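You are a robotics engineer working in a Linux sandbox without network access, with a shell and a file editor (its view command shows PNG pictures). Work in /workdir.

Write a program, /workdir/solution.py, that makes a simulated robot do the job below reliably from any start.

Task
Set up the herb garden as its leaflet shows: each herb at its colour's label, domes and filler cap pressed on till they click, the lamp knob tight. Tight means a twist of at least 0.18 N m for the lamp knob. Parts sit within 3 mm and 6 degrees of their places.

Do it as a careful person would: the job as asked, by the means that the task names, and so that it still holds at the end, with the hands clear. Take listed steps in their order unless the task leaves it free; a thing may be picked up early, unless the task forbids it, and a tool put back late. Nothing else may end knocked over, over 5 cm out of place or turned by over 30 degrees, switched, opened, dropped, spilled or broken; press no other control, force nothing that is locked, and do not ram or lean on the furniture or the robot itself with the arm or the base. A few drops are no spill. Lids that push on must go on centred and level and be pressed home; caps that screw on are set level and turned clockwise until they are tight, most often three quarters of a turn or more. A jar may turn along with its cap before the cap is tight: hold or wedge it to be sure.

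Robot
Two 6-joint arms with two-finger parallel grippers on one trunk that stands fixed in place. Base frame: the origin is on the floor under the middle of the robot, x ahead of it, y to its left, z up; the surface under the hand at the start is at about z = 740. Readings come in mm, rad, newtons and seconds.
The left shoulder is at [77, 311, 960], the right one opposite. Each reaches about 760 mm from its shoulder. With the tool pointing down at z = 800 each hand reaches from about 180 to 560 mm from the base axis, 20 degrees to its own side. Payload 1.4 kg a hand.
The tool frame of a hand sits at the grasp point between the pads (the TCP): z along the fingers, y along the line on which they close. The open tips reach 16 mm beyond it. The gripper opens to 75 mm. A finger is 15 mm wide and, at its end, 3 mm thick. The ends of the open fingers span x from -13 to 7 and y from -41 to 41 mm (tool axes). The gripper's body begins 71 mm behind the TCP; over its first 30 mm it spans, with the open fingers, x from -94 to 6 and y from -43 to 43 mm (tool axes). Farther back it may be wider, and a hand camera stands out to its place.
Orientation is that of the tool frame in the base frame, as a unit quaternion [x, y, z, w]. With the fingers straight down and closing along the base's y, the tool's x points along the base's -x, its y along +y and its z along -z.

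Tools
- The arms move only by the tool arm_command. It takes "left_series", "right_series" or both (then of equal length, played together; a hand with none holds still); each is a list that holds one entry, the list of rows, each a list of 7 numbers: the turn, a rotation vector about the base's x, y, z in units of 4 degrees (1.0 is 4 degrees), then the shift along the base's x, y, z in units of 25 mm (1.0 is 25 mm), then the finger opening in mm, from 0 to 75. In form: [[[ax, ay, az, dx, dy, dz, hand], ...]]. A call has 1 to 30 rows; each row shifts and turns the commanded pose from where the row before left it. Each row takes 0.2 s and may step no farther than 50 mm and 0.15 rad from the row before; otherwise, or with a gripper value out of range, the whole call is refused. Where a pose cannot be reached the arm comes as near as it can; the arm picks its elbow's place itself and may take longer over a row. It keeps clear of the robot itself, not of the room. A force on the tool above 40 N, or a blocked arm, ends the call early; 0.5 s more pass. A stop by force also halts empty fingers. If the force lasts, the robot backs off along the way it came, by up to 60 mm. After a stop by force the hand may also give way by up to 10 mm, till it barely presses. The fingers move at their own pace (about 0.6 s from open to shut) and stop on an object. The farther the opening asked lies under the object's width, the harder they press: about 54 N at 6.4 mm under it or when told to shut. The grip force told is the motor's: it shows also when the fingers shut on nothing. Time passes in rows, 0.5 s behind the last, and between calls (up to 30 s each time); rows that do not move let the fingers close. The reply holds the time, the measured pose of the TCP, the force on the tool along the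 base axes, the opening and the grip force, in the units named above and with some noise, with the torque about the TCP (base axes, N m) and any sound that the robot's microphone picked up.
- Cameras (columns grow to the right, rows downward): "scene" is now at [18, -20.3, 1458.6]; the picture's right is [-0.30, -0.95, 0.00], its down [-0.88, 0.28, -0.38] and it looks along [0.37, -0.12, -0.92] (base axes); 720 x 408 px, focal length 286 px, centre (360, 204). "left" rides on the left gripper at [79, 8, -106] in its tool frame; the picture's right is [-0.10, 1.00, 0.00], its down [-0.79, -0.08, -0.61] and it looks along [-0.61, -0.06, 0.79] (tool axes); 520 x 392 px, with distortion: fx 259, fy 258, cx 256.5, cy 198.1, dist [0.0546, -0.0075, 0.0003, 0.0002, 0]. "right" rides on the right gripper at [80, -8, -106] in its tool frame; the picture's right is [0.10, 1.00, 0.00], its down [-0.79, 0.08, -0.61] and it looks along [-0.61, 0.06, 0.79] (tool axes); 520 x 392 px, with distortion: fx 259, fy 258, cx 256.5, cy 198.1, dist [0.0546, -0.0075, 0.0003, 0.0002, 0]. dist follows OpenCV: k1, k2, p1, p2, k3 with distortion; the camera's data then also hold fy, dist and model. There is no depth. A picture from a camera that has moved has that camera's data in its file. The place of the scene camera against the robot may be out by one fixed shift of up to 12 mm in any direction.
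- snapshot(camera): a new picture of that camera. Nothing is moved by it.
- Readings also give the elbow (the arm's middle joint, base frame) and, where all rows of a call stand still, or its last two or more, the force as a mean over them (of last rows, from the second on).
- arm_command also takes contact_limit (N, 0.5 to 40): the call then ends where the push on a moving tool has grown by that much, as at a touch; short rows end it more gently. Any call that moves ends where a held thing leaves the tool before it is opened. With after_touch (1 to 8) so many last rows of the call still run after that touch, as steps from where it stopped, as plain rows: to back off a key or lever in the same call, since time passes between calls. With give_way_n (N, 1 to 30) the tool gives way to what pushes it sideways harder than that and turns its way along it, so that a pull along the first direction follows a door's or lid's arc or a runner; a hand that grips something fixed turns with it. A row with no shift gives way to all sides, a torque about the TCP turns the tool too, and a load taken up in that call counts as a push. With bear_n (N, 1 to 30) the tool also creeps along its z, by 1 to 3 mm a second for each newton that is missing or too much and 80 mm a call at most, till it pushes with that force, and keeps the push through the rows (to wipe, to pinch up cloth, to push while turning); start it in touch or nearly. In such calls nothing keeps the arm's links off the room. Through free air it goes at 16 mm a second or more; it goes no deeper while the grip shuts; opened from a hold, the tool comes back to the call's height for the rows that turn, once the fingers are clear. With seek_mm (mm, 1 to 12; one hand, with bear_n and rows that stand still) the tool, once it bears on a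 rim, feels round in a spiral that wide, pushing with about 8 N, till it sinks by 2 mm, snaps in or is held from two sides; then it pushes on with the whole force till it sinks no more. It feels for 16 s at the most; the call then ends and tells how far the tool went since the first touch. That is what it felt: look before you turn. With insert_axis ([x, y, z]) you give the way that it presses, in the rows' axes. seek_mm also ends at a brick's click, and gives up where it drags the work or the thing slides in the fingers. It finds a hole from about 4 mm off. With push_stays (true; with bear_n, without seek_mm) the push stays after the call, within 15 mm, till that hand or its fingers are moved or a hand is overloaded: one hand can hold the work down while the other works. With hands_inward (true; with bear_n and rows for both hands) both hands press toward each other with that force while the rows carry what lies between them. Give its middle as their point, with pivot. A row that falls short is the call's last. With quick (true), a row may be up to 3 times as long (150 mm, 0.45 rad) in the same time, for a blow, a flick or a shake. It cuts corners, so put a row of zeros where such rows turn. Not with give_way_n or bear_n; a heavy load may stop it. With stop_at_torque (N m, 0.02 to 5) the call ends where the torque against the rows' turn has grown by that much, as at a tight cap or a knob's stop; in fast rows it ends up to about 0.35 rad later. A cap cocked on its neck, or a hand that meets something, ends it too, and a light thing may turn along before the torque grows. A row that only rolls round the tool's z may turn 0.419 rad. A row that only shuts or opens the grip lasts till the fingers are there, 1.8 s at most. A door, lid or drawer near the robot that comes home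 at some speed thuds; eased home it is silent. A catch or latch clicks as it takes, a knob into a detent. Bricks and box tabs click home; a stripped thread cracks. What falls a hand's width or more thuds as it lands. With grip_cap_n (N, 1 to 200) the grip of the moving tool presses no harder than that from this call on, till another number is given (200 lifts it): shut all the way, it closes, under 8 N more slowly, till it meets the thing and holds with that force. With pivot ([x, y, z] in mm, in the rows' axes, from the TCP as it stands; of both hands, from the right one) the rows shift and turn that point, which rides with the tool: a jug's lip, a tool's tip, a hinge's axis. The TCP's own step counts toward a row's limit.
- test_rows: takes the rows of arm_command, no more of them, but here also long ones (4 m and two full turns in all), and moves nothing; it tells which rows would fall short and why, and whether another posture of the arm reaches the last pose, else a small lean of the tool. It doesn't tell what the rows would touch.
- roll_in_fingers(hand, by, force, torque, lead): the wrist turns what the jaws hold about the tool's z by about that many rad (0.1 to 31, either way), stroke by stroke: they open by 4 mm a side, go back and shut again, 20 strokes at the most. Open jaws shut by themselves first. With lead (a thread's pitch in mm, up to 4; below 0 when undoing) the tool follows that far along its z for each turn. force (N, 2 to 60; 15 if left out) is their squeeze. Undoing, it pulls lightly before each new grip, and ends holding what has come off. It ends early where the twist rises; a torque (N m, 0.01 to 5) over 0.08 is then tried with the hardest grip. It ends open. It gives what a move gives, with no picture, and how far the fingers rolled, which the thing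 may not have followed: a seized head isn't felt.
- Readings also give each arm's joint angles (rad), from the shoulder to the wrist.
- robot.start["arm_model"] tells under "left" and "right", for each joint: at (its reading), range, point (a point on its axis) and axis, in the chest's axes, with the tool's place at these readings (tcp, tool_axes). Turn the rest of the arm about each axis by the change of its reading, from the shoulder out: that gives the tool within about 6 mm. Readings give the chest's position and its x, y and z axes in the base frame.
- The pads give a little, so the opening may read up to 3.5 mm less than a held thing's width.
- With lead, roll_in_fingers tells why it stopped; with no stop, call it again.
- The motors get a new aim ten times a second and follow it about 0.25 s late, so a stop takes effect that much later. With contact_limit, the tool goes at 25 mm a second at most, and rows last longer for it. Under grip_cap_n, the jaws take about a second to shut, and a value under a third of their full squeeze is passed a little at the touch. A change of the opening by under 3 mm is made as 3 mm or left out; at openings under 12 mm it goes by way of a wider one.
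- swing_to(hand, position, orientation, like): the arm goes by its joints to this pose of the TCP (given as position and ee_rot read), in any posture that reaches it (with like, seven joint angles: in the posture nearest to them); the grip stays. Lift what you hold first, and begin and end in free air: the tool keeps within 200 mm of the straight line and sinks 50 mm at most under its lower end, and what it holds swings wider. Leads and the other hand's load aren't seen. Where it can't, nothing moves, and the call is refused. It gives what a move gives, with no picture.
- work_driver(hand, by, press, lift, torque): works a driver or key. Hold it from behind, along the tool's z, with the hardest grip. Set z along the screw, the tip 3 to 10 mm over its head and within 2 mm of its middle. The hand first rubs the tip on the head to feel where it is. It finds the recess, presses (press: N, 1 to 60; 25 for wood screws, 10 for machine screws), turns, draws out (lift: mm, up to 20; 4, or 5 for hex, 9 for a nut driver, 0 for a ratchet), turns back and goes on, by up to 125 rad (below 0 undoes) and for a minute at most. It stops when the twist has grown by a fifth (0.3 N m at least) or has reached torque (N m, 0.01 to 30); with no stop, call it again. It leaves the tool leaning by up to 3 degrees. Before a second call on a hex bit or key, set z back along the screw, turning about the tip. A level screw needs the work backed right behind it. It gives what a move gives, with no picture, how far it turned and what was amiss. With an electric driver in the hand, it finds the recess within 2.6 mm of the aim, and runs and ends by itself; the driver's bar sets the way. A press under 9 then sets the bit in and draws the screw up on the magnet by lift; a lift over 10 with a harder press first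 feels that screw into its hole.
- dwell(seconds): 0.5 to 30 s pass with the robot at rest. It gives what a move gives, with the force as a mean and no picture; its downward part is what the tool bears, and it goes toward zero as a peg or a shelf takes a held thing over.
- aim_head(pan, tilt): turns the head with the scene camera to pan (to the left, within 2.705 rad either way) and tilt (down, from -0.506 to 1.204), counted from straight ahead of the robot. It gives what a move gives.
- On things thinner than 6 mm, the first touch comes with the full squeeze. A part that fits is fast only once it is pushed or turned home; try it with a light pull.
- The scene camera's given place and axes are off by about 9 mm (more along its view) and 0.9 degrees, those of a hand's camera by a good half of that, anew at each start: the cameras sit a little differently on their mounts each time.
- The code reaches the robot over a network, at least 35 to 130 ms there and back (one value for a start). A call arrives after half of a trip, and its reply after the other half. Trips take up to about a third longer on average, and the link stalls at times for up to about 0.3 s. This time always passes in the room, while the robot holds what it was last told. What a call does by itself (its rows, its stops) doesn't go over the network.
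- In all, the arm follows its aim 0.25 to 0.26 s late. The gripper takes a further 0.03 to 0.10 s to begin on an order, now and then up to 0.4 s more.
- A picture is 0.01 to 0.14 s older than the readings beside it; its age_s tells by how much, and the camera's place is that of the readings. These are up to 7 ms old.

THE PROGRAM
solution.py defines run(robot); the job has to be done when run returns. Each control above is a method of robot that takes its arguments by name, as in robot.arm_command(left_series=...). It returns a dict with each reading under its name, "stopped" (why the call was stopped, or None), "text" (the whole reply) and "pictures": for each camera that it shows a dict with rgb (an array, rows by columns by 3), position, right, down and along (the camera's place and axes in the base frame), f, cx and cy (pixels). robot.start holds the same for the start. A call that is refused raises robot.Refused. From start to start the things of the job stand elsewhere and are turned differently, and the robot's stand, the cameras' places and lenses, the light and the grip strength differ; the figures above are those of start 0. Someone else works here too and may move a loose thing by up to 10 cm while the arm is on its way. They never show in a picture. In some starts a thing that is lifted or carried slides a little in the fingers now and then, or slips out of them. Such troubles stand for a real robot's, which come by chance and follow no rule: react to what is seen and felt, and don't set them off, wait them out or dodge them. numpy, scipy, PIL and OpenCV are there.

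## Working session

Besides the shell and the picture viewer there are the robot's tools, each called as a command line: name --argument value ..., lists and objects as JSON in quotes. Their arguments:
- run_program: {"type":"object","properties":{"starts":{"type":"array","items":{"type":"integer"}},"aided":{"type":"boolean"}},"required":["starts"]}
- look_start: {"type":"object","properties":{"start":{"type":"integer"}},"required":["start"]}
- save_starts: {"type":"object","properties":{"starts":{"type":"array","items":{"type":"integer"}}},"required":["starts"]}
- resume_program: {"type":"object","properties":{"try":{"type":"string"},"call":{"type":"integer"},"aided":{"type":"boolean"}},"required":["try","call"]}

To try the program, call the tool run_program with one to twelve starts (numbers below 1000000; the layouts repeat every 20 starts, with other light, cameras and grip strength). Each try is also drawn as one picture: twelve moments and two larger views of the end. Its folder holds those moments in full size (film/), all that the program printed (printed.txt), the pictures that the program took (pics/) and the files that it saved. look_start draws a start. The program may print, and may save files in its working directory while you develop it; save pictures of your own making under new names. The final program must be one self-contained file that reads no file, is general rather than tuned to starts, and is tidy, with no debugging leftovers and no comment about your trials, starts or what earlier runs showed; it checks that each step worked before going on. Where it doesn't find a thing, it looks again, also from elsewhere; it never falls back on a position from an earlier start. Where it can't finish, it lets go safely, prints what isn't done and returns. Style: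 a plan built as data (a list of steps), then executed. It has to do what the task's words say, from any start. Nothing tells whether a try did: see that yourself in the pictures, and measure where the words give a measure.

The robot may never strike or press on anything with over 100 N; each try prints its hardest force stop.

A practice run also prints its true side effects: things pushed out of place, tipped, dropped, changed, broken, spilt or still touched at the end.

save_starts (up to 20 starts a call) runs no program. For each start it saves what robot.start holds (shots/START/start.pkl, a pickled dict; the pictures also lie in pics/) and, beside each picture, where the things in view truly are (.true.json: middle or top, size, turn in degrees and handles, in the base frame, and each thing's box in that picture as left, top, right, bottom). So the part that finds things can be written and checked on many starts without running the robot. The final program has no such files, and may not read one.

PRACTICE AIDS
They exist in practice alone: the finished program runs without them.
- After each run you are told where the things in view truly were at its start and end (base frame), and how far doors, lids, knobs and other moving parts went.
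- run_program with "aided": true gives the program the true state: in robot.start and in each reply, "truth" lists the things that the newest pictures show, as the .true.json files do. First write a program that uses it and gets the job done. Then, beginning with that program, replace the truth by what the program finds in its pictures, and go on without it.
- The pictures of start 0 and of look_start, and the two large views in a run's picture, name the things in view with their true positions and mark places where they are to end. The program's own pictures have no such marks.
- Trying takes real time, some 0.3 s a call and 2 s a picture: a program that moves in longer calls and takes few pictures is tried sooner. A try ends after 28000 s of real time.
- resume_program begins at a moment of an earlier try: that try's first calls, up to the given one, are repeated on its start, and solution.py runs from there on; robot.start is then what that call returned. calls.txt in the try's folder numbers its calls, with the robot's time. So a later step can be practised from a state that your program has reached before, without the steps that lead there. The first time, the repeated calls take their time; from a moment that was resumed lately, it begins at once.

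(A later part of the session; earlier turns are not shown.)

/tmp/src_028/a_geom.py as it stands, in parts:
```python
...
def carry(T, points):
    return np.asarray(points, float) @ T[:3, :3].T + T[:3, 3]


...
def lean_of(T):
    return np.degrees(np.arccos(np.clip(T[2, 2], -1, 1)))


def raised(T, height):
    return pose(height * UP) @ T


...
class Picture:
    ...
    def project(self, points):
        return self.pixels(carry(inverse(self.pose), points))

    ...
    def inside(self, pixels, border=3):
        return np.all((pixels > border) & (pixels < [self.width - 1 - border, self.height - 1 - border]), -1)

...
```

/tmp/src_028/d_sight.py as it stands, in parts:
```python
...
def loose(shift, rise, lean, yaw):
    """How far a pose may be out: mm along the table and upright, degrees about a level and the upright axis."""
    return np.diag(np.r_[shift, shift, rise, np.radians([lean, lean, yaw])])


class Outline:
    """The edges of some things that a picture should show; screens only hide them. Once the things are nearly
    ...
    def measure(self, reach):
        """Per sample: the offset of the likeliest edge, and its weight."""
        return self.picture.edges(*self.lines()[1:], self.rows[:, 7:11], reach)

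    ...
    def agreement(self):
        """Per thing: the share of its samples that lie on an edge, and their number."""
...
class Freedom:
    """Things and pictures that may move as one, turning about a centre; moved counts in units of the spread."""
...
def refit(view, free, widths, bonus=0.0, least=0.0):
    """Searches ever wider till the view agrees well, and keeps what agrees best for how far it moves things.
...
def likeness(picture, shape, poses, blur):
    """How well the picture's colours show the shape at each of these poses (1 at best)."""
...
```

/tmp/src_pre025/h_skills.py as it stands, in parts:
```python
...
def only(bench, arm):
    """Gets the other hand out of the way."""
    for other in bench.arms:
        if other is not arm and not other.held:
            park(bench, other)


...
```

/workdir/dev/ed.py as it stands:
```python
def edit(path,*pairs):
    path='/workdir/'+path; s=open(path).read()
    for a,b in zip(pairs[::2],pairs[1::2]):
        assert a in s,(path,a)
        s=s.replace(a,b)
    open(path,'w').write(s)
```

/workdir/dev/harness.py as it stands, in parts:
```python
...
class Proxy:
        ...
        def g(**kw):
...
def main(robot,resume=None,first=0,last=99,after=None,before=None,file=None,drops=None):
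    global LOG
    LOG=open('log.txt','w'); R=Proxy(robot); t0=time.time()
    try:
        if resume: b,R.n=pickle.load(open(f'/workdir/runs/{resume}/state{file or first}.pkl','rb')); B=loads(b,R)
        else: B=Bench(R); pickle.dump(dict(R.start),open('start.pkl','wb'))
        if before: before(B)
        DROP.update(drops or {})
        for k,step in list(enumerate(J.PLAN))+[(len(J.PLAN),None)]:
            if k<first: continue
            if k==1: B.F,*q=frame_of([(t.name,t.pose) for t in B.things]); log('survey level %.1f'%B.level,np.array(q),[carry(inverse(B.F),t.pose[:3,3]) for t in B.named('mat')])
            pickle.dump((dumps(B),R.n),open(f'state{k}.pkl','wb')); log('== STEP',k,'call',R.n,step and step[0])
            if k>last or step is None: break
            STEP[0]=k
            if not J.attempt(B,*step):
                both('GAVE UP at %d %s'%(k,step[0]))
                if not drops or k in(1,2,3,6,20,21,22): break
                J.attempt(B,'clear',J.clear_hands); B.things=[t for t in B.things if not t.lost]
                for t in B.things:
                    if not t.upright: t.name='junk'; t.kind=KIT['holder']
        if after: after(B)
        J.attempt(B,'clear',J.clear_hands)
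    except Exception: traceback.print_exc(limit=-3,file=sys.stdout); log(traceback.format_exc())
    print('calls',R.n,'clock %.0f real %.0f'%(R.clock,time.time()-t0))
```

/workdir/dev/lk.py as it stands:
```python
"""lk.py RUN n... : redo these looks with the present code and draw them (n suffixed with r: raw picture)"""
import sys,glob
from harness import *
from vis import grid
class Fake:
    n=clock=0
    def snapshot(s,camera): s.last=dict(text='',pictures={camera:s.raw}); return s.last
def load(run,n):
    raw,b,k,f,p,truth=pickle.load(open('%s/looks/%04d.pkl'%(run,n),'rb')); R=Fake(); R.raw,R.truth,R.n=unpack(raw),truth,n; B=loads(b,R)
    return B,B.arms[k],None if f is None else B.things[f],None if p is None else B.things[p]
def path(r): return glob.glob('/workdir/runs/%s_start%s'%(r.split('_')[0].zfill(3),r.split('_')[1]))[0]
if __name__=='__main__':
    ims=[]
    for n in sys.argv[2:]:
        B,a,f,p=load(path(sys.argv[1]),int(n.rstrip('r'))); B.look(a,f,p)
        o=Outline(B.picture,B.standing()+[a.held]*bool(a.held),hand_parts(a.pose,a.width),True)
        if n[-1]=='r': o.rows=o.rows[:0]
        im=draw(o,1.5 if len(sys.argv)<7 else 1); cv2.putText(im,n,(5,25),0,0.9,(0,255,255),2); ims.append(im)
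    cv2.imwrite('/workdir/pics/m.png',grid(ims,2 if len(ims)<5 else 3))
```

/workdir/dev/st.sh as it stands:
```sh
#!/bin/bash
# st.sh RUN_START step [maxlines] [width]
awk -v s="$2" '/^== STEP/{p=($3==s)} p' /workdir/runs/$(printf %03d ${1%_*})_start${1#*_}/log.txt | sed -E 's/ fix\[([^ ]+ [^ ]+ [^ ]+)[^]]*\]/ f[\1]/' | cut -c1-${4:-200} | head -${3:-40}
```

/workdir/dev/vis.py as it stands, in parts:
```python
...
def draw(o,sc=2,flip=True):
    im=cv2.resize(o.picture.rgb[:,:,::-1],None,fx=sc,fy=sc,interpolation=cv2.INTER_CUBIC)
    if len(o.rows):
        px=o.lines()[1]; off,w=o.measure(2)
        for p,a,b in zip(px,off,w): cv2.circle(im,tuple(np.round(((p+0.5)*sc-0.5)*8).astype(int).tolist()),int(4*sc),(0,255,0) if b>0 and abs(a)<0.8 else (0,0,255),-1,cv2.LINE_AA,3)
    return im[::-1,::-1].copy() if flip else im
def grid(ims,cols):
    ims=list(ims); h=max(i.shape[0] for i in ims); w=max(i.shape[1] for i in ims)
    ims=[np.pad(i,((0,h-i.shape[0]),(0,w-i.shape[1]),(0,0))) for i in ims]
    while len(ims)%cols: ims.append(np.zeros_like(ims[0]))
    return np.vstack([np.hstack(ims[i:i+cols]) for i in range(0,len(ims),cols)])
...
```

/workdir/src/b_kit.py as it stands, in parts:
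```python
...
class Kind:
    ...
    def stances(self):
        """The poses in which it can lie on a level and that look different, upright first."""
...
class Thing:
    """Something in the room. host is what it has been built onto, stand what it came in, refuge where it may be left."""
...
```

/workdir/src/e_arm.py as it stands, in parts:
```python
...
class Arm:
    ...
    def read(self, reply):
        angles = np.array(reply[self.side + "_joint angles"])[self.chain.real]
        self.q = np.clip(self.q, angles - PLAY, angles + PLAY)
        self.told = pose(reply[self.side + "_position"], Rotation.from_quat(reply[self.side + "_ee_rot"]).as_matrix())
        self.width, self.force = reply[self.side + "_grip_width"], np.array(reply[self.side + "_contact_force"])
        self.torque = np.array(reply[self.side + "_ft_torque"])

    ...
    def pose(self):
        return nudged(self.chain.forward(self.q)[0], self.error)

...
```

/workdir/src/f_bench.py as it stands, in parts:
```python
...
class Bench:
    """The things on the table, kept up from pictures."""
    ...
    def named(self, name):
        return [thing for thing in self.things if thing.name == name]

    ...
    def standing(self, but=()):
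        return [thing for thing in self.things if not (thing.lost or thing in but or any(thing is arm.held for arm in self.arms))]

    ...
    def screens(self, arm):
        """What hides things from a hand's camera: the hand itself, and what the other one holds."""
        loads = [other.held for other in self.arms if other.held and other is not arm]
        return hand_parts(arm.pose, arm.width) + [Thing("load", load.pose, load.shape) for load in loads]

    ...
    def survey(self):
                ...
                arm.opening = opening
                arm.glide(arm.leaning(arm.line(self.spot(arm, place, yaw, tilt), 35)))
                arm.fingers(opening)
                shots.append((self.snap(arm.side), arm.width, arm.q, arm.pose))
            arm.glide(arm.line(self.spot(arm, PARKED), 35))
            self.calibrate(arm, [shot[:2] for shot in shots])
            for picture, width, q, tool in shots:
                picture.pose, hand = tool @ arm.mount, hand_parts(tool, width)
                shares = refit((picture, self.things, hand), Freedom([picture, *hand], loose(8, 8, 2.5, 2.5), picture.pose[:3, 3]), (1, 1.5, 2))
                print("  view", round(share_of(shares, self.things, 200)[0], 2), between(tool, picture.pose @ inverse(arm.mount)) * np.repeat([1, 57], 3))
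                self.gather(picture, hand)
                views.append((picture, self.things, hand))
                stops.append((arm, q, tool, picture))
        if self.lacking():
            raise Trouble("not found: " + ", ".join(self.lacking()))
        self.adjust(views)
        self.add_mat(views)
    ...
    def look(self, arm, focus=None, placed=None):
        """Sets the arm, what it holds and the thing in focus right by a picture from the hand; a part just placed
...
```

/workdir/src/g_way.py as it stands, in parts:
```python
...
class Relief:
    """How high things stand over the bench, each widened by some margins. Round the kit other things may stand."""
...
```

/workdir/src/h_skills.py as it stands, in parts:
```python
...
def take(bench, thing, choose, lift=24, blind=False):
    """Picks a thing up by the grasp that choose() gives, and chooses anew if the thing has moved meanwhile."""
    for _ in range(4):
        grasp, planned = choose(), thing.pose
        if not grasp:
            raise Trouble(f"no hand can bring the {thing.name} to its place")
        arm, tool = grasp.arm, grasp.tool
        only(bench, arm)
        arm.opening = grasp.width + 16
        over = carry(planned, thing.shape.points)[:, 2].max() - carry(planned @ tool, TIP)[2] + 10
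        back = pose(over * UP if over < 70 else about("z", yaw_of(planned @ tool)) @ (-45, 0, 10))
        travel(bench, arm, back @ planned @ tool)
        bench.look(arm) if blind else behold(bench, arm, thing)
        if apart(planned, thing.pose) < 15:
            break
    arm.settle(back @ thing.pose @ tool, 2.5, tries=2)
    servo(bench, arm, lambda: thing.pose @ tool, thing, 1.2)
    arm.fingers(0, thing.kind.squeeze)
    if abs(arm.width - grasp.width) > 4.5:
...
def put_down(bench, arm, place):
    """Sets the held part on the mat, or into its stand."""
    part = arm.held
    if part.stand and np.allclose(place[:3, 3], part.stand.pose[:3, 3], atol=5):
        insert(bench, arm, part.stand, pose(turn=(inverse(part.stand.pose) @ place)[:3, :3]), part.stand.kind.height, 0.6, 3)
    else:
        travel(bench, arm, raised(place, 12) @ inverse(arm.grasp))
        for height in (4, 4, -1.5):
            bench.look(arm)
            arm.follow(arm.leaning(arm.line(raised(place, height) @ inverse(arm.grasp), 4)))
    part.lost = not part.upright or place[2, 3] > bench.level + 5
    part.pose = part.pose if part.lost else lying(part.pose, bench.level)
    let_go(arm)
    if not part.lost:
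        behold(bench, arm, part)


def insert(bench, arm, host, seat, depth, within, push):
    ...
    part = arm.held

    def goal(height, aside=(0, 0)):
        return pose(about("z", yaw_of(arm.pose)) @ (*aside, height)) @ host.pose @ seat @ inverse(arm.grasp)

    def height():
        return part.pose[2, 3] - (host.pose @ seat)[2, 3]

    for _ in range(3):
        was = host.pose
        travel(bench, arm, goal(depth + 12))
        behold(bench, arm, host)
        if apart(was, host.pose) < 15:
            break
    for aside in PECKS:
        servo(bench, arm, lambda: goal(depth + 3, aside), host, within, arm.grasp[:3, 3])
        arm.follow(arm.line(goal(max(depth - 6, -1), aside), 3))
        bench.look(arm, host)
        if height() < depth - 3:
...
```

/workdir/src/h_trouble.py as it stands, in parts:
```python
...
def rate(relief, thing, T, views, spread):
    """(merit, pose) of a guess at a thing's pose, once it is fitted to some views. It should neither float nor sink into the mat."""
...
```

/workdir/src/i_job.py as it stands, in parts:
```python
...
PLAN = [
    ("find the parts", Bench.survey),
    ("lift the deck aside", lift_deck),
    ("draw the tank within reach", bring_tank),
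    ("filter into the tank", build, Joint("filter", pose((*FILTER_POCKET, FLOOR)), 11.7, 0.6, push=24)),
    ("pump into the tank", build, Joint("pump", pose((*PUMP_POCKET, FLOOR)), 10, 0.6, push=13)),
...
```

View /workdir/pics/m.png

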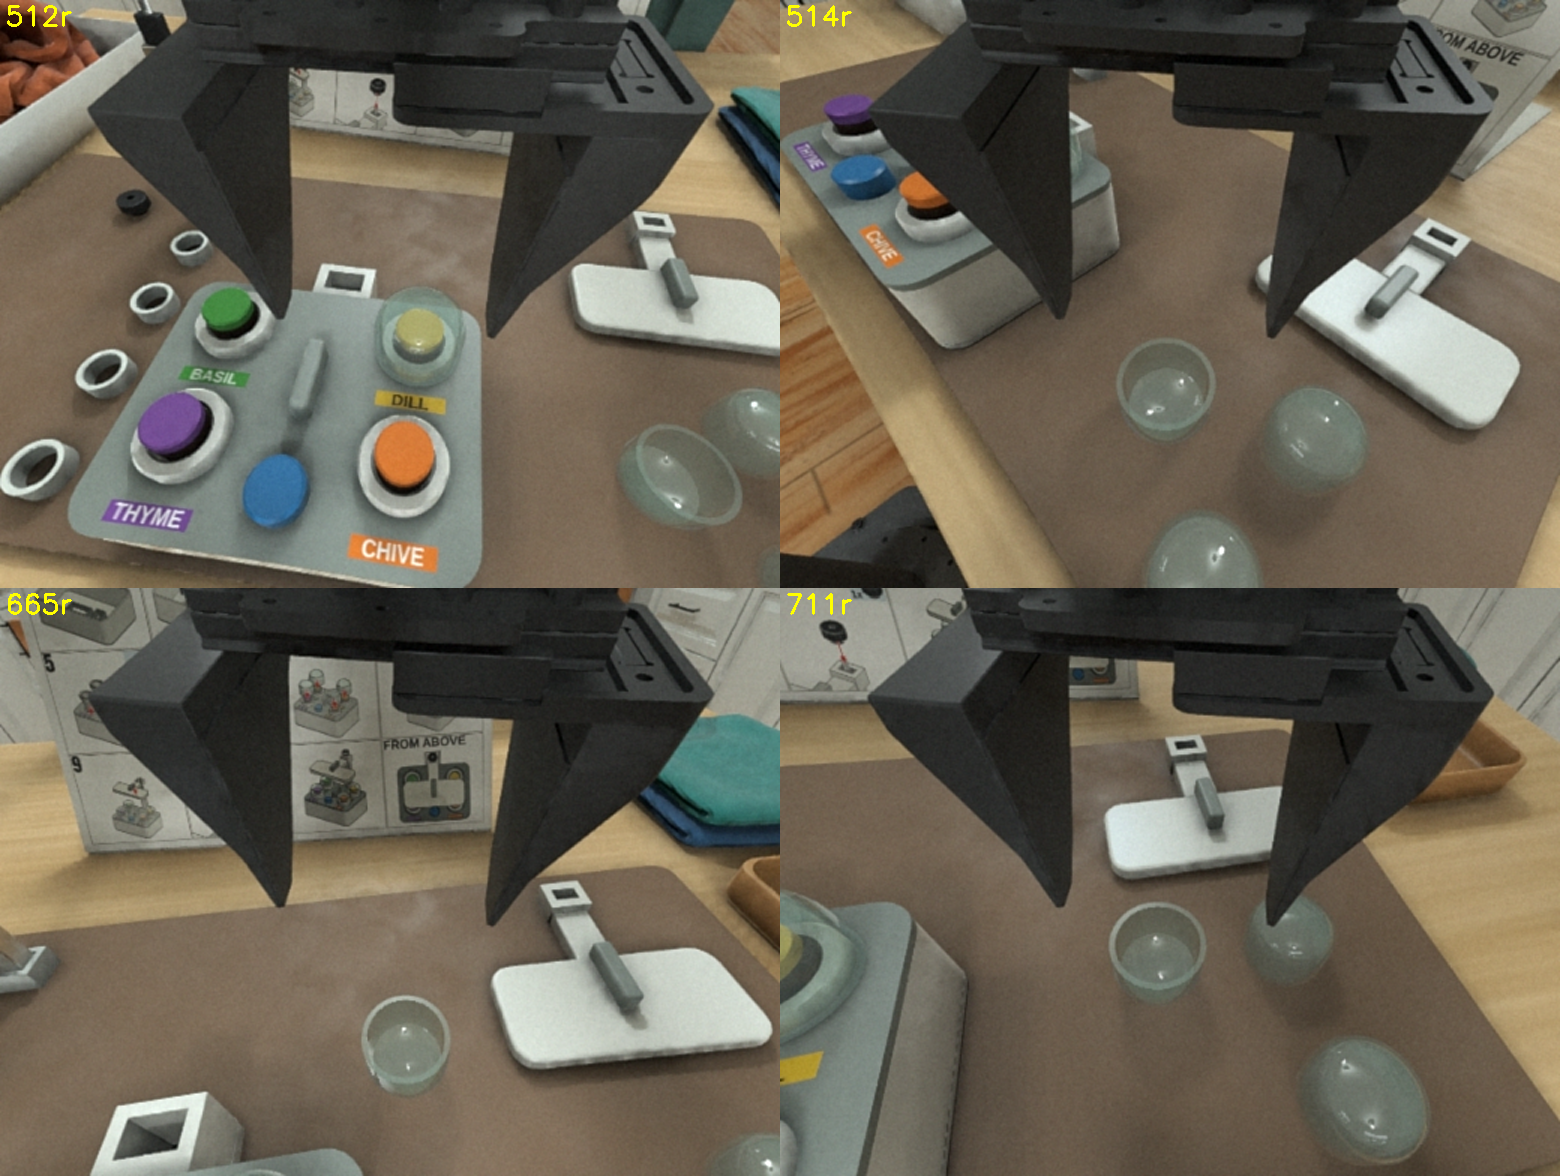

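```bash
cd /workdir/dev; cat > t53.py <<'E'
from lk import *
run=path('28_23'); ims=[]
for n in (512,514,665,711):
    B,a,f,p=load(run,n); harness_look=J.Bench.look(B,a); t=[t for t in B.things if t.lost][0]
    c=[carry(B.F,e['centre']) for e in B.robot.truth if 'dome' in e['name']]; at={512:(404,-234),514:(404,-234),665:(520,-144),711:(442,-223)}[n]
    T=raised(pose((*at,0))@t.kind.stances()[-1],B.level); view=(B.picture,B.standing()+B.screens(a))
    m,T2=rate(Relief(B),t,T,[view],loose(3,1,2,6)); g=Thing('dome',T2); o=Outline(B.picture,[g],view[1],True)
    print(n,round(m,2),o.agreement()[g],likeness(B.picture,g.shape,T2[None],0),g.middle,lean_of(T2))
    im=draw(o,4); px=(B.picture.project(g.middle)*4).astype(int); im=cv2.copyMakeBorder(im,200,200,200,200,0); ims.append(im[px[1]:px[1]+400,px[0]:px[0]+400])
    tint=cv2.resize(np.clip(B.picture.tone[...,3]*1.5+240,0,255).astype(np.uint8),None,fx=4,fy=4); tint=cv2.copyMakeBorder(tint,200,200,200,200,0); ims.append(cv2.cvtColor(tint[px[1]:px[1]+400,px[0]:px[0]+400],8))
cv2.imwrite('/workdir/pics/m.png',grid(ims,4))
print([e for e in B.robot.truth if 'dome' in e['name']][:2])
E
python t53.py | cut -c1-400
```

```text
512 0s <module> r tcp[407 -76 900] y4 t0 fix[0.5 0.4 -0.3 -0.1 -0.1 0] w75.1 0.80
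512 0.78 (np.float64(0.47491772782387004), np.int64(56)) [0.6] [ 404.5 -235.   766.9] 179.71096341093764
514 0s <module> r tcp[405 -234 854] y41 t0 fix[0.3 0.7 0.7 0.1 -0.2 0] w75.1 0.83
514 0.43 (np.float64(0.12048192771084337), np.int64(83)) [0.5] [ 404.5 -234.6  766.8] 179.08545706251087
665 0s <module> r tcp[524 -141 900] y-11 t8 fix[-0.1 0.1 -0.5 0 0.1 0] w74.8 0.87
665 0.54 (np.float64(0.24285714285714285), np.int64(70)) [0.5] [ 521.4 -143.6  766.9] 179.02430864069444
711 0s <module> r tcp[432 -223 851] y-17 t-1 fix[0.2 0.9 0.9 0 -0.2 0.1] w75.1 0.83
711 0.65 (np.float64(0.34146341463414637), np.int64(82)) [0.6] [ 442.9 -222.6  766.9] 179.27255847356793
[{'name': 'grow dome', 'centre': [439.0, -222.0, 767.0], 'size': [48.0, 48.0, 36.0], 'yaw': 82.0, 'tilt': 180, 'foot_top_z': [749.0, 785.0]}, {'name': 'grow dome', 'centre': [360.0, -297.0, 767.0], 'size': [48.0, 48.0, 36.0], 'yaw': -90.0, 'tilt': 0, 'foot_top_z': [749.0, 785.0]}]
```

View /workdir/pics/m.png

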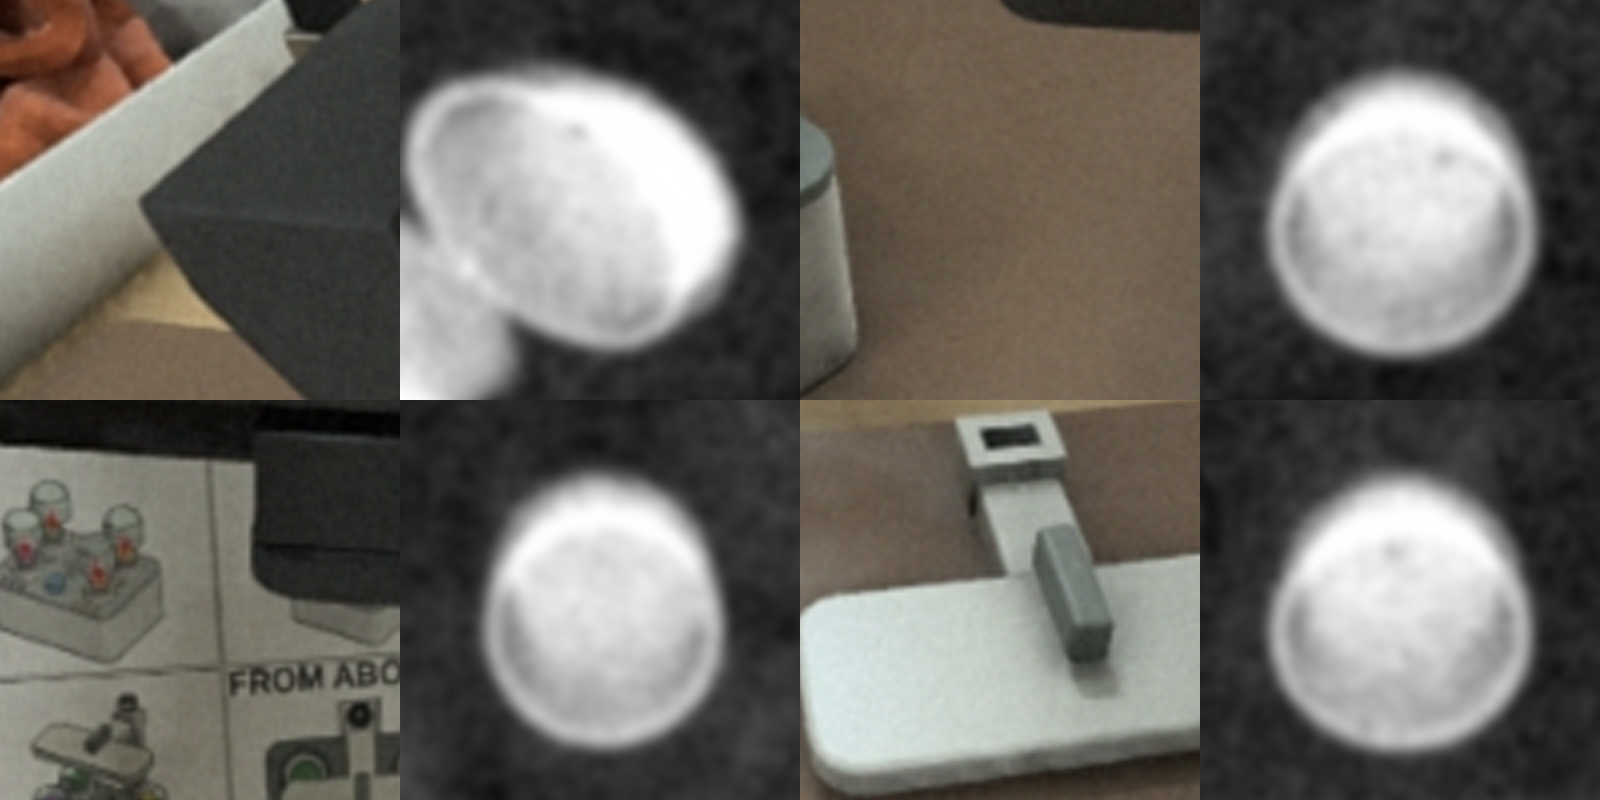

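```bash
cd /workdir/dev; cat > t53.py <<'E'
from lk import *
np.set_printoptions(linewidth=250)
def show(B,a,T,tag):
    view=(B.picture,B.standing()+B.screens(a)); g=Thing('dome',T); sc=[s for s in view[1] if np.linalg.norm(s.middle-g.middle)>15]
    fit([(B.picture,[g],sc)],[Freedom([g],loose(3,0,0,0))],(5,4),(3,3)); o=Outline(B.picture,[g],sc,True); off,w=o.measure(4)
    mm=off*np.sign(o.rows[:,11])*np.linalg.norm(g.middle-B.picture.pose[:3,3])/259; z=o.rows[:,3]
    print(tag,g.middle,' '.join('z%d:%.1f(%d)'%(lo,np.median(mm[(z>=lo)&(z<hi)&(w>0)]),((z>=lo)&(z<hi)&(w>0)).sum()) for lo,hi in((0,1),(1,12),(12,22.9),(22.9,28.1),(28.1,34),(34,40)) if ((z>=lo)&(z<hi)&(w>0)).any()))
run=path('28_23')
for n in (512,514,665,711):
    B,a,f,p=load(run,n); harness_look=J.Bench.look(B,a); t=[t for t in B.things if t.lost][0]
    at={512:(404,-234),514:(404,-234),665:(520,-144),711:(442,-223)}[n]
    show(B,a,raised(pose((*at,0))@t.kind.stances()[-1],B.level),'down')
    for d in B.named('dome'):
        if not d.lost and not d.host and B.picture.inside(B.picture.project(d.middle)[None])[0]: show(B,a,d.pose,'up  ')
E
python t53.py 2>&1| grep -v module | cut -c1-200
```

```text
down [ 404.6 -235.1  766.8] z0:1.4(25) z1:2.2(4) z12:-1.5(4) z22:1.0(23)
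up   [ 444.3 -298.9  766.8] z0:0.2(18) z1:-0.5(3) z12:0.6(2) z22:0.2(6)
down [ 404.5 -234.7  766.8] z0:1.2(48) z1:1.4(4) z12:1.3(4) z22:0.9(27)
up   [ 445.2 -298.9  766.8] z0:-1.2(30) z1:-0.5(4) z12:1.4(4) z22:-0.5(35)
up   [ 363.6 -299.5  766.8] z22:0.9(39)
down [ 521.4 -143.7  766.8] z0:1.2(39) z1:1.7(4) z12:1.6(4) z22:0.9(23)
down [ 442.9 -222.7  766.8] z0:1.2(46) z1:1.7(5) z12:1.3(4) z22:0.2(27)
up   [ 444.4 -298.4  766.8] z0:-0.5(27) z1:-0.8(5) z12:1.1(6) z22:0.0(21)
up   [ 364.  -299.3  766.8] z0:-0.5(27) z1:-1.6(5) z12:0.2(4) z22:-0.0(37)
```

```bash
cd /workdir; cat > /tmp/e2.py <<'E'
import sys; sys.path[:0]=['/workdir/dev']
from ed import edit
edit('src/h_skills.py',
'''    part = arm.held
    if part.stand and''','''    part = arm.held
    only(bench, arm)
    if part.stand and''',
'''    for _ in range(3):
        was = host.pose
''','''    only(bench, arm)
    for _ in range(3):
        was = host.pose
''')
edit('dev/harness.py','k in(1,2,3,6,20,21,22)','k in(1,2,5,19,20,21)')
E
python /tmp/e2.py; cat > dev/build.py <<'E'
"""src -> one tidy file"""
import re,sys,glob
parts=[]
for f in sorted(glob.glob('/workdir/src/[a-i]_*.py')):
    s=re.sub(r'(?m)^from [a-i]_\w+ import \*\n','',open(f).read())
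    s=re.sub(r'(?m)^ *(if .*: )?print\(" .*\n','',s)
    parts.append(s.strip('\n'))
s=open('/workdir/src/head.txt').read()+'\n\n\n'.join(parts)+'\n'
for a,b in [('shares = refit((picture, self.things, hand), Freedom([picture, *hand]','refit((picture, self.things, hand), Freedom([picture, *hand]'),
 ('''self.width, self.force = reply[self.side + "_grip_width"], np.array(reply[self.side + "_contact_force"])
        self.torque = np.array(reply[self.side + "_ft_torque"])''','self.width = reply[self.side + "_grip_width"]')]:
    assert a in s,a
    s=s.replace(a,b)
open(sys.argv[1] if sys.argv[1:] else '/workdir/solution.py','w').write(s); compile(s,'s','exec'); print(s.count('\n'),'lines; longest',max(map(len,s.split('\n'))))
E
cat > src/head.txt <<'E'
"""Sets up the herb garden as its leaflet shows.

The parts are found by laying models of them on the cameras' pictures. The same pictures correct the soft arms
before every grasp and every insertion. PLAN, at the end, lists the steps; each one checks its result, and after
a trouble it begins again from how things then stand.
"""
E
python dev/build.py /tmp/sol.py; grep -n "print(" /tmp/sol.py
cat > solution.py <<'E'
import sys,os; sys.path[:0]=['/workdir/src','/workdir/dev']
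import numpy as np, harness
def run(robot):
    s=int(os.getcwd().split('start')[-1])
    harness.main(robot,last=6,drops={1:{3:9},2:{4:12},3:{5:5}}.get(s))
E
```

```text
1903 lines; longest 152
1894:            print(f"{words}: {trouble}")
1903:    print("not done: " + "; ".join(undone) if undone else "the herb garden is set up")
```

run_program --starts '[0,1,2,4]' --aided true

```text
start 0: the program ran to its end; ended at 268 s after 173 calls; force stops 0; side effects: none; picture: runs/029_start0/film.png
truly, at the start (base frame, mm): water pump middle [510.0, 265.0, 771.0], turned -90.0 degrees; pump filter middle [510.0, 191.0, 766.0], turned -90.0 degrees; grow deck middle [393.0, -40.0, 763.0], turned -90.0 degrees; grow basket middle [434.0, 265.0, 773.0], turned -90.0 degrees; basil plug middle [357.0, 118.0, 777.0], turned -90.0 degrees; grow basket middle [434.0, 191.0, 773.0], turned -90.0 degrees; dill plug middle [417.0, 118.0, 777.0], turned -90.0 degrees; grow basket middle [362.0, 265.0, 773.0], turned -90.0 degrees; thyme plug middle [477.0, 118.0, 777.0], turned -90.0 degrees; grow basket middle [362.0, 191.0, 773.0], turned -90.0 degrees; chive plug middle [537.0, 118.0, 777.0], turned -90.0 degrees; lamp mast middle [617.0, 125.0, 833.0], turned -90.0 degrees; grow lamp middle [570.0, -280.0, 762.0], turned -90.0 degrees; filler cap middle [582.0, 265.0, 759.0], turned -90.0 degrees; grow dome middle [360.0, -215.0, 767.0], turned -90.0 degrees; grow dome middle [360.0, -297.0, 767.0], turned -90.0 degrees
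truly, at the end (base frame, mm): water pump middle [396.0, -11.0, 777.0], turned -90.0 degrees; pump filter middle [397.0, -58.0, 773.0], turned -90.0 degrees; grow deck middle [397.0, -33.0, 814.0], turned -90.0 degrees; grow basket middle [434.0, 265.0, 773.0], turned -90.0 degrees; basil plug middle [357.0, 118.0, 777.0], turned -90.0 degrees; grow basket middle [434.0, 191.0, 773.0], turned -90.0 degrees; dill plug middle [417.0, 118.0, 777.0], turned -90.0 degrees; grow basket middle [362.0, 265.0, 773.0], turned -90.0 degrees; thyme plug middle [477.0, 118.0, 777.0], turned -90.0 degrees; grow basket middle [362.0, 191.0, 773.0], turned -90.0 degrees; chive plug middle [537.0, 118.0, 777.0], turned -90.0 degrees; lamp mast middle [617.0, 125.0, 833.0], turned -90.0 degrees; grow lamp middle [570.0, -280.0, 762.0], turned -90.0 degrees; filler cap middle [353.0, -33.0, 814.0], turned -110.0 degrees; grow dome middle [360.0, -215.0, 767.0], turned -90.0 degrees; grow dome middle [360.0, -297.0, 767.0], turned -90.0 degrees
calls 173 clock 268 real 506

start 1: the program ran to its end; ended at 304 s after 185 calls; force stops 0; side effects: none; picture: runs/029_start1/film.png
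truly, at the start (base frame, mm): water pump middle [510.0, 265.0, 771.0], turned -90.0 degrees; pump filter middle [510.0, 191.0, 766.0], turned -90.0 degrees; grow deck middle [393.0, -40.0, 763.0], turned -90.0 degrees; grow basket middle [434.0, 265.0, 773.0], turned -90.0 degrees; basil plug middle [357.0, 118.0, 777.0], turned -90.0 degrees; grow basket middle [434.0, 191.0, 773.0], turned -90.0 degrees; dill plug middle [417.0, 118.0, 777.0], turned -90.0 degrees; grow basket middle [362.0, 265.0, 773.0], turned -90.0 degrees; thyme plug middle [477.0, 118.0, 777.0], turned -90.0 degrees; grow basket middle [362.0, 191.0, 773.0], turned -90.0 degrees; chive plug middle [537.0, 118.0, 777.0], turned -90.0 degrees; lamp mast middle [617.0, 125.0, 833.0], turned -90.0 degrees; grow lamp middle [570.0, -280.0, 762.0], turned -90.0 degrees; filler cap middle [582.0, 265.0, 759.0], turned -90.0 degrees; grow dome middle [360.0, -215.0, 767.0], turned -90.0 degrees; grow dome middle [360.0, -297.0, 767.0], turned -90.0 degrees
truly, at the end (base frame, mm): water pump middle [398.0, -10.0, 777.0], turned -90.0 degrees; pump filter middle [484.0, 166.0, 756.0], turned 179.0 degrees; grow deck middle [399.0, -33.0, 814.0], turned -90.0 degrees; grow basket middle [426.0, 260.0, 766.0], turned -66.0 degrees; basil plug middle [357.0, 118.0, 777.0], turned -90.0 degrees; grow basket middle [434.0, 191.0, 773.0], turned -90.0 degrees; dill plug middle [417.0, 118.0, 777.0], turned -90.0 degrees; grow basket middle [362.0, 265.0, 773.0], turned -90.0 degrees; thyme plug middle [477.0, 118.0, 777.0], turned -90.0 degrees; grow basket middle [362.0, 191.0, 773.0], turned -90.0 degrees; chive plug middle [537.0, 118.0, 777.0], turned -90.0 degrees; lamp mast middle [617.0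, 125.0, 833.0], turned -90.0 degrees; grow lamp middle [570.0, -280.0, 762.0], turned -90.0 degrees; filler cap middle [355.0, -33.0, 814.0], turned -121.0 degrees; grow dome middle [360.0, -215.0, 767.0], turned -90.0 degrees; grow dome middle [360.0, -297.0, 767.0], turned -90.0 degrees
filter into the tank: no hand can take the filter where it lies
filter into the tank: no hand can take the filter where it lies
filter into the tank: no hand can take the filter where it lies
filter into the tank: no hand can take the filter where it lies
filter into the tank: no hand can take the filter where it lies
GAVE UP at 3 filter into the tank
calls 185 clock 304 real 549

start 2: the program ran to its end; ended at 318 s after 196 calls; force stops 0; side effects: none; picture: runs/029_start2/film.png
truly, at the start (base frame, mm): water pump middle [510.0, 265.0, 771.0], turned -90.0 degrees; pump filter middle [510.0, 191.0, 766.0], turned -90.0 degrees; grow deck middle [393.0, -40.0, 763.0], turned -90.0 degrees; grow basket middle [434.0, 265.0, 773.0], turned -90.0 degrees; basil plug middle [357.0, 118.0, 777.0], turned -90.0 degrees; grow basket middle [434.0, 191.0, 773.0], turned -90.0 degrees; dill plug middle [417.0, 118.0, 777.0], turned -90.0 degrees; grow basket middle [362.0, 265.0, 773.0], turned -90.0 degrees; thyme plug middle [477.0, 118.0, 777.0], turned -90.0 degrees; grow basket middle [362.0, 191.0, 773.0], turned -90.0 degrees; chive plug middle [537.0, 118.0, 777.0], turned -90.0 degrees; lamp mast middle [617.0, 125.0, 833.0], turned -90.0 degrees; grow lamp middle [570.0, -280.0, 762.0], turned -90.0 degrees; filler cap middle [582.0, 265.0, 759.0], turned -90.0 degrees; grow dome middle [360.0, -215.0, 767.0], turned -90.0 degrees; grow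 dome middle [360.0, -297.0, 767.0], turned -90.0 degrees
truly, at the end (base frame, mm): water pump middle [465.0, 154.0, 771.0], turned -90.0 degrees; pump filter middle [399.0, -59.0, 773.0], turned -87.0 degrees; grow deck middle [398.0, -35.0, 814.0], turned -90.0 degrees; grow basket middle [434.0, 265.0, 773.0], turned -90.0 degrees; basil plug middle [357.0, 118.0, 777.0], turned -90.0 degrees; grow basket middle [434.0, 191.0, 773.0], turned -90.0 degrees; dill plug middle [417.0, 118.0, 777.0], turned -90.0 degrees; grow basket middle [362.0, 265.0, 773.0], turned -90.0 degrees; thyme plug middle [477.0, 118.0, 777.0], turned -90.0 degrees; grow basket middle [362.0, 191.0, 773.0], turned -90.0 degrees; chive plug middle [537.0, 118.0, 777.0], turned -90.0 degrees; lamp mast middle [617.0, 125.0, 833.0], turned -90.0 degrees; grow lamp middle [570.0, -280.0, 762.0], turned -90.0 degrees; filler cap middle [354.0, -36.0, 814.0], turned -120.0 degrees; grow dome middle [360.0, -215.0, 767.0], turned -90.0 degrees; grow dome middle [360.0, -297.0, 767.0], turned -90.0 degrees
pump into the tank: no hand can take the pump where it lies
pump into the tank: no hand can take the pump where it lies
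pump into the tank: no hand can take the pump where it lies
pump into the tank: no hand can take the pump where it lies
pump into the tank: no hand can take the pump where it lies
GAVE UP at 4 pump into the tank
calls 196 clock 318 real 578

start 4: the program ran to its end; ended at 276 s after 180 calls; force stops 0; side effects: none; picture: runs/029_start4/film.png
truly, at the start (base frame, mm): water pump middle [510.0, 265.0, 771.0], turned -90.0 degrees; pump filter middle [510.0, 191.0, 766.0], turned -90.0 degrees; grow deck middle [393.0, -40.0, 763.0], turned -90.0 degrees; grow basket middle [434.0, 265.0, 773.0], turned -90.0 degrees; basil plug middle [357.0, 118.0, 777.0], turned -90.0 degrees; grow basket middle [434.0, 191.0, 773.0], turned -90.0 degrees; dill plug middle [417.0, 118.0, 777.0], turned -90.0 degrees; grow basket middle [362.0, 265.0, 773.0], turned -90.0 degrees; thyme plug middle [477.0, 118.0, 777.0], turned -90.0 degrees; grow basket middle [362.0, 191.0, 773.0], turned -90.0 degrees; chive plug middle [537.0, 118.0, 777.0], turned -90.0 degrees; lamp mast middle [617.0, 125.0, 833.0], turned -90.0 degrees; grow lamp middle [570.0, -280.0, 762.0], turned -90.0 degrees; filler cap middle [582.0, 265.0, 759.0], turned -90.0 degrees; grow dome middle [360.0, -215.0, 767.0], turned -90.0 degrees; grow dome middle [360.0, -297.0, 767.0], turned -90.0 degrees
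truly, at the end (base frame, mm): water pump middle [396.0, -13.0, 777.0], turned -90.0 degrees; pump filter middle [395.0, -60.0, 772.0], turned -89.0 degrees; grow deck middle [396.0, -35.0, 814.0], turned -90.0 degrees; grow basket middle [434.0, 265.0, 773.0], turned -90.0 degrees; basil plug middle [357.0, 118.0, 777.0], turned -90.0 degrees; grow basket middle [434.0, 191.0, 773.0], turned -90.0 degrees; dill plug middle [417.0, 118.0, 777.0], turned -90.0 degrees; grow basket middle [362.0, 265.0, 773.0], turned -90.0 degrees; thyme plug middle [477.0, 118.0, 777.0], turned -90.0 degrees; grow basket middle [362.0, 191.0, 773.0], turned -90.0 degrees; chive plug middle [537.0, 118.0, 777.0], turned -90.0 degrees; lamp mast middle [617.0, 125.0, 833.0], turned -90.0 degrees; grow lamp middle [570.0, -280.0, 762.0], turned -90.0 degrees; filler cap middle [352.0, -36.0, 814.0], turned -120.0 degrees; grow dome middle [360.0, -215.0, 767.0], turned -90.0 degrees; grow dome middle [360.0, -297.0, 767.0], turned -90.0 degrees
calls 180 clock 276 real 540
```

```bash
cd /workdir/dev; ./st.sh 29_1 3 30 190; ./st.sh 29_2 4 30 190; ./st.sh 29_0 3 4 190; ./st.sh 29_0 5 12 190; a=$(grep glance ../runs/029_start1/log.txt | grep -v "^P" | tail -1 | cut -d' ' -f1); python lk.py 29_1 ${a}r >/dev/null; cp ../pics/m.png ../pics/m1.png;  a=$(grep glance ../runs/029_start2/log.txt | grep -v "^P" | tail -1 | cut -d' ' -f1); python lk.py 29_2 ${a}r >/dev/null; python -c "
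import cv2,numpy as np
a,b=cv2.imread('../pics/m1.png'),cv2.imread('../pics/m.png'); cv2.imwrite('../pics/m.png',np.hstack([a[:,:780],b[:,:780]]))"
```

```text
== STEP 3 call 69 filter into the tank
71 122s take l tcp[515 185 819] y-1 t9 f[0.8 -2 1.5] w29.9 0.90 | filter 0.96/100 d[0.1 -0.3 0.4] E:fil[0.1 -0.3 0]
75 126s take l tcp[512 186 786] y-1 t9 f[0.5 -1.2 0.2] w29.9 0.86 | filter 0.79/113 d[0.2 0 -0] E:fil[0.2 -0.3 0]
77 127s take l tcp[511 188 785] y-1 t9 f[-0.4 0.3 0.2] w29.9 0.86 | filter 0.80/113 d[-0.1 0 -0.1] E:fil[0.2 -0.3 0]
79 129s take l tcp[511 188 785] y-1 t9 f[0 0.1 0] w13.6 0.85 | filter 0.61/62 d[-0.1 -0.3 -0.7] E:fil[0.1 -0.3 -0]
DROPPED filter row 9 of 25 [462.9  80.3 842.9]
P filter into the tank: (forced) the filter has slipped
86 141s glance l tcp[462 82 896] y0 t-1 f[0.6 0.5 0.3] w74.8 0.89
P  glance [462.9 80.3 779.7] [1.16, 1.15, 1.12, 0.57, 0.56]
88 145s glance l tcp[489 159 842] y-48 t1 f[1.1 -1.2 0] w74.8 0.86
P  second 1.15 [487.6 145.6 756.2] 90
SOUGHT filter True at [488.6 162.6 756.3] lean 90 true [488.2 162.9 756.7]
91 157s put_down r tcp[573 -41 837] y-0 t29 f[-0.1 0.2 -2.3] w9.5 0.82 | deck 0.88/1032 rel[176.5 -2.9 55.3] E:dec[1 0.1 -0.2]
93 161s put_down r tcp[573 -42 782] y0 t29 f[0.6 -2.1 -0.1] w9.5 0.68 | deck 0.90/668 rel[176.1 -3.5 1] E:dec[0.4 -1.3 0.5]
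95 163s put_down r tcp[573 -39 783] y-0 t30 f[0 -0.2 0.1] w9.5 0.71 | deck 0.90/674 rel[176.7 -0.8 2.1] E:dec[0.9 -1.5 0.6]
99 168s put_down r tcp[576 -37 807] y-0 t31 f[0.6 0.7 1.1] w20.4 0.77 | deck 0.97/633 d[0.1 -0.1 -0.1] E:dec[0.3 -0.9 0.5]
P filter into the tank: no hand can take the filter where it lies
P filter into the tank: no hand can take the filter where it lies
P filter into the tank: no hand can take the filter where it lies
P filter into the tank: no hand can take the filter where it lies
P filter into the tank: no hand can take the filter where it lies
P GAVE UP at 3 filter into the tank
== STEP 4 call 99 pump into the tank
101 167s take l tcp[511 262 827] y-1 t9 f[0.5 -1.7 1] w56.4 0.85 | pump 0.90/143 d[-0.2 0 0.4] E:pum[0.2 0 0]
104 170s take l tcp[512 263 781] y-0 t9 f[0.2 0.1 0.2] w56.4 0.84 | pump 0.89/177 d[-0.1 0 0.1] E:pum[0.1 0 0]
106 172s take l tcp[512 263 780] y-1 t9 f[0.3 0.1 -0.1] w39.8 0.80 | pump 0.76/148 d[-0.1 0.2 0.1] E:pum[0 -0.2 -0]
DROPPED pump row 12 of 26 [441.2  85.3 844.3]
P pump into the tank: (forced) the pump has slipped
113 185s glance l tcp[443 85 900] y-0 t0 f[0.5 -0.9 -0.4] w74.8 0.85
P  glance [441.2 85.3 778.4] [1.29, 1.28, 0.88, 0.85, 0.85]
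115 190s glance l tcp[468 151 856] y-50 t0 f[0.2 -0.8 0] w74.8 0.79
P  second 1.13 [468.1 151.9 749.1] 1
SOUGHT pump True at [468.1 151.9 770.4] lean 0 true [467.9 152.4 770.4]
118 202s put_down r tcp[574 -40 834] y0 t29 f[0.6 -1.3 -3.3] w9.5 0.81 | deck 0.85/972 rel[177.8 -4.1 54.8] E:dec[1 0.1 -0.7]
120 207s put_down r tcp[572 -38 780] y0 t29 f[-0.1 -0.3 0.3] w9.5 0.76 | deck 0.95/656 rel[176.7 -2.7 1.2] E:dec[0.8 0.5 -0.3]
122 208s put_down r tcp[573 -38 780] y0 t30 f[-1 0 -0.2] w9.5 0.75 | deck 0.95/597 rel[177.7 -2.1 0.5] E:dec[0.7 0 0]
126 213s put_down r tcp[577 -35 805] y0 t31 f[0.5 0.4 0.3] w20.4 0.85 | deck 0.98/691 d[0 0.2 0.1] E:dec[0.8 0.8 0.5]
P pump into the tank: no hand can take the pump where it lies
P pump into the tank: no hand can take the pump where it lies
P pump into the tank: no hand can take the pump where it lies
P pump into the tank: no hand can take the pump where it lies
P pump into the tank: no hand can take the pump where it lies
P GAVE UP at 4 pump into the tank
== STEP 3 call 60 filter into the tank
62 115s take l tcp[511 190 815] y-1 t9 f[1.1 0.8 1.2] w29.9 0.92 | filter 0.98/109 d[0 -0.4 0.5] E:fil[0.1 -0.4 0]
66 119s take l tcp[510 189 781] y0 t9 f[0 0.5 -0.5] w29.9 0.87 | filter 0.88/97 d[0 0.1 -0.2] E:fil[0.1 -0.3 0]
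68 121s take l tcp[510 190 781] y-0 t9 f[0.3 0 0.2] w13.5 0.86 | filter 0.81/67 d[0.3 -0.1 0.2] E:fil[0.4 -0.3 0]
== STEP 5 call 112 deck onto the tank
115 188s insert r tcp[393 -36 849] y1 t32 f[-0.1 0.2 0] w9.6 0.90 | tank 0.90/270 d[0.4 0.7 -0.1] | deck 0.86/983 rel[-3.1 -3 70.9] E:dec[0.6 0.2 0.4]
118 190s insert r tcp[394 -34 836] y1 t33 f[-0.2 0.3 -0.7] w9.6 0.90 | tank 0.98/339 d[-0.3 -0.1 -0.1] | deck 0.86/991 rel[-1.1 -0.4 57.5] E:dec[0.2 0.6 -0]
120 192s insert r tcp[395 -34 838] y0 t33 f[-0.5 0.2 -0.2] w9.6 0.90 | tank 0.97/337 d[0 0.2 -0] | deck 0.88/991 rel[-0.2 -0.1 60] E:dec[0.1 0.1 -0.5]
122 194s insert r tcp[396 -34 831] y0 t33 f[0 0.4 0.4] w9.6 0.88 | tank 0.99/352 d[0.1 -0.1 -0] | deck 0.82/995 rel[0.4 -0.5 53.1] E:dec[0.7 0.5 -0.4]
124 195s insert r tcp[395 -34 829] y0 t33 f[0.4 -0.6 -0.7] w9.6 0.84 | tank 0.98/355 d[-0.1 0.1 -0.1] | deck 0.92/994 rel[0.2 -0.4 50.8] E:dec[0.4 0.7 -0.7]
128 200s fit_in r tcp[399 -32 860] y0 t35 f[0.2 0.1 1.3] w20.5 0.86 | tank 0.95/42 d[-0.1 0.2 -0.2] | deck 0.96/685 rel[0.4 -0.4 51] E:dec[0.5 -0.1 0.5]
P  placed deck 0.96 685 [0.4 -0.4 0 0 0 0.3]
```

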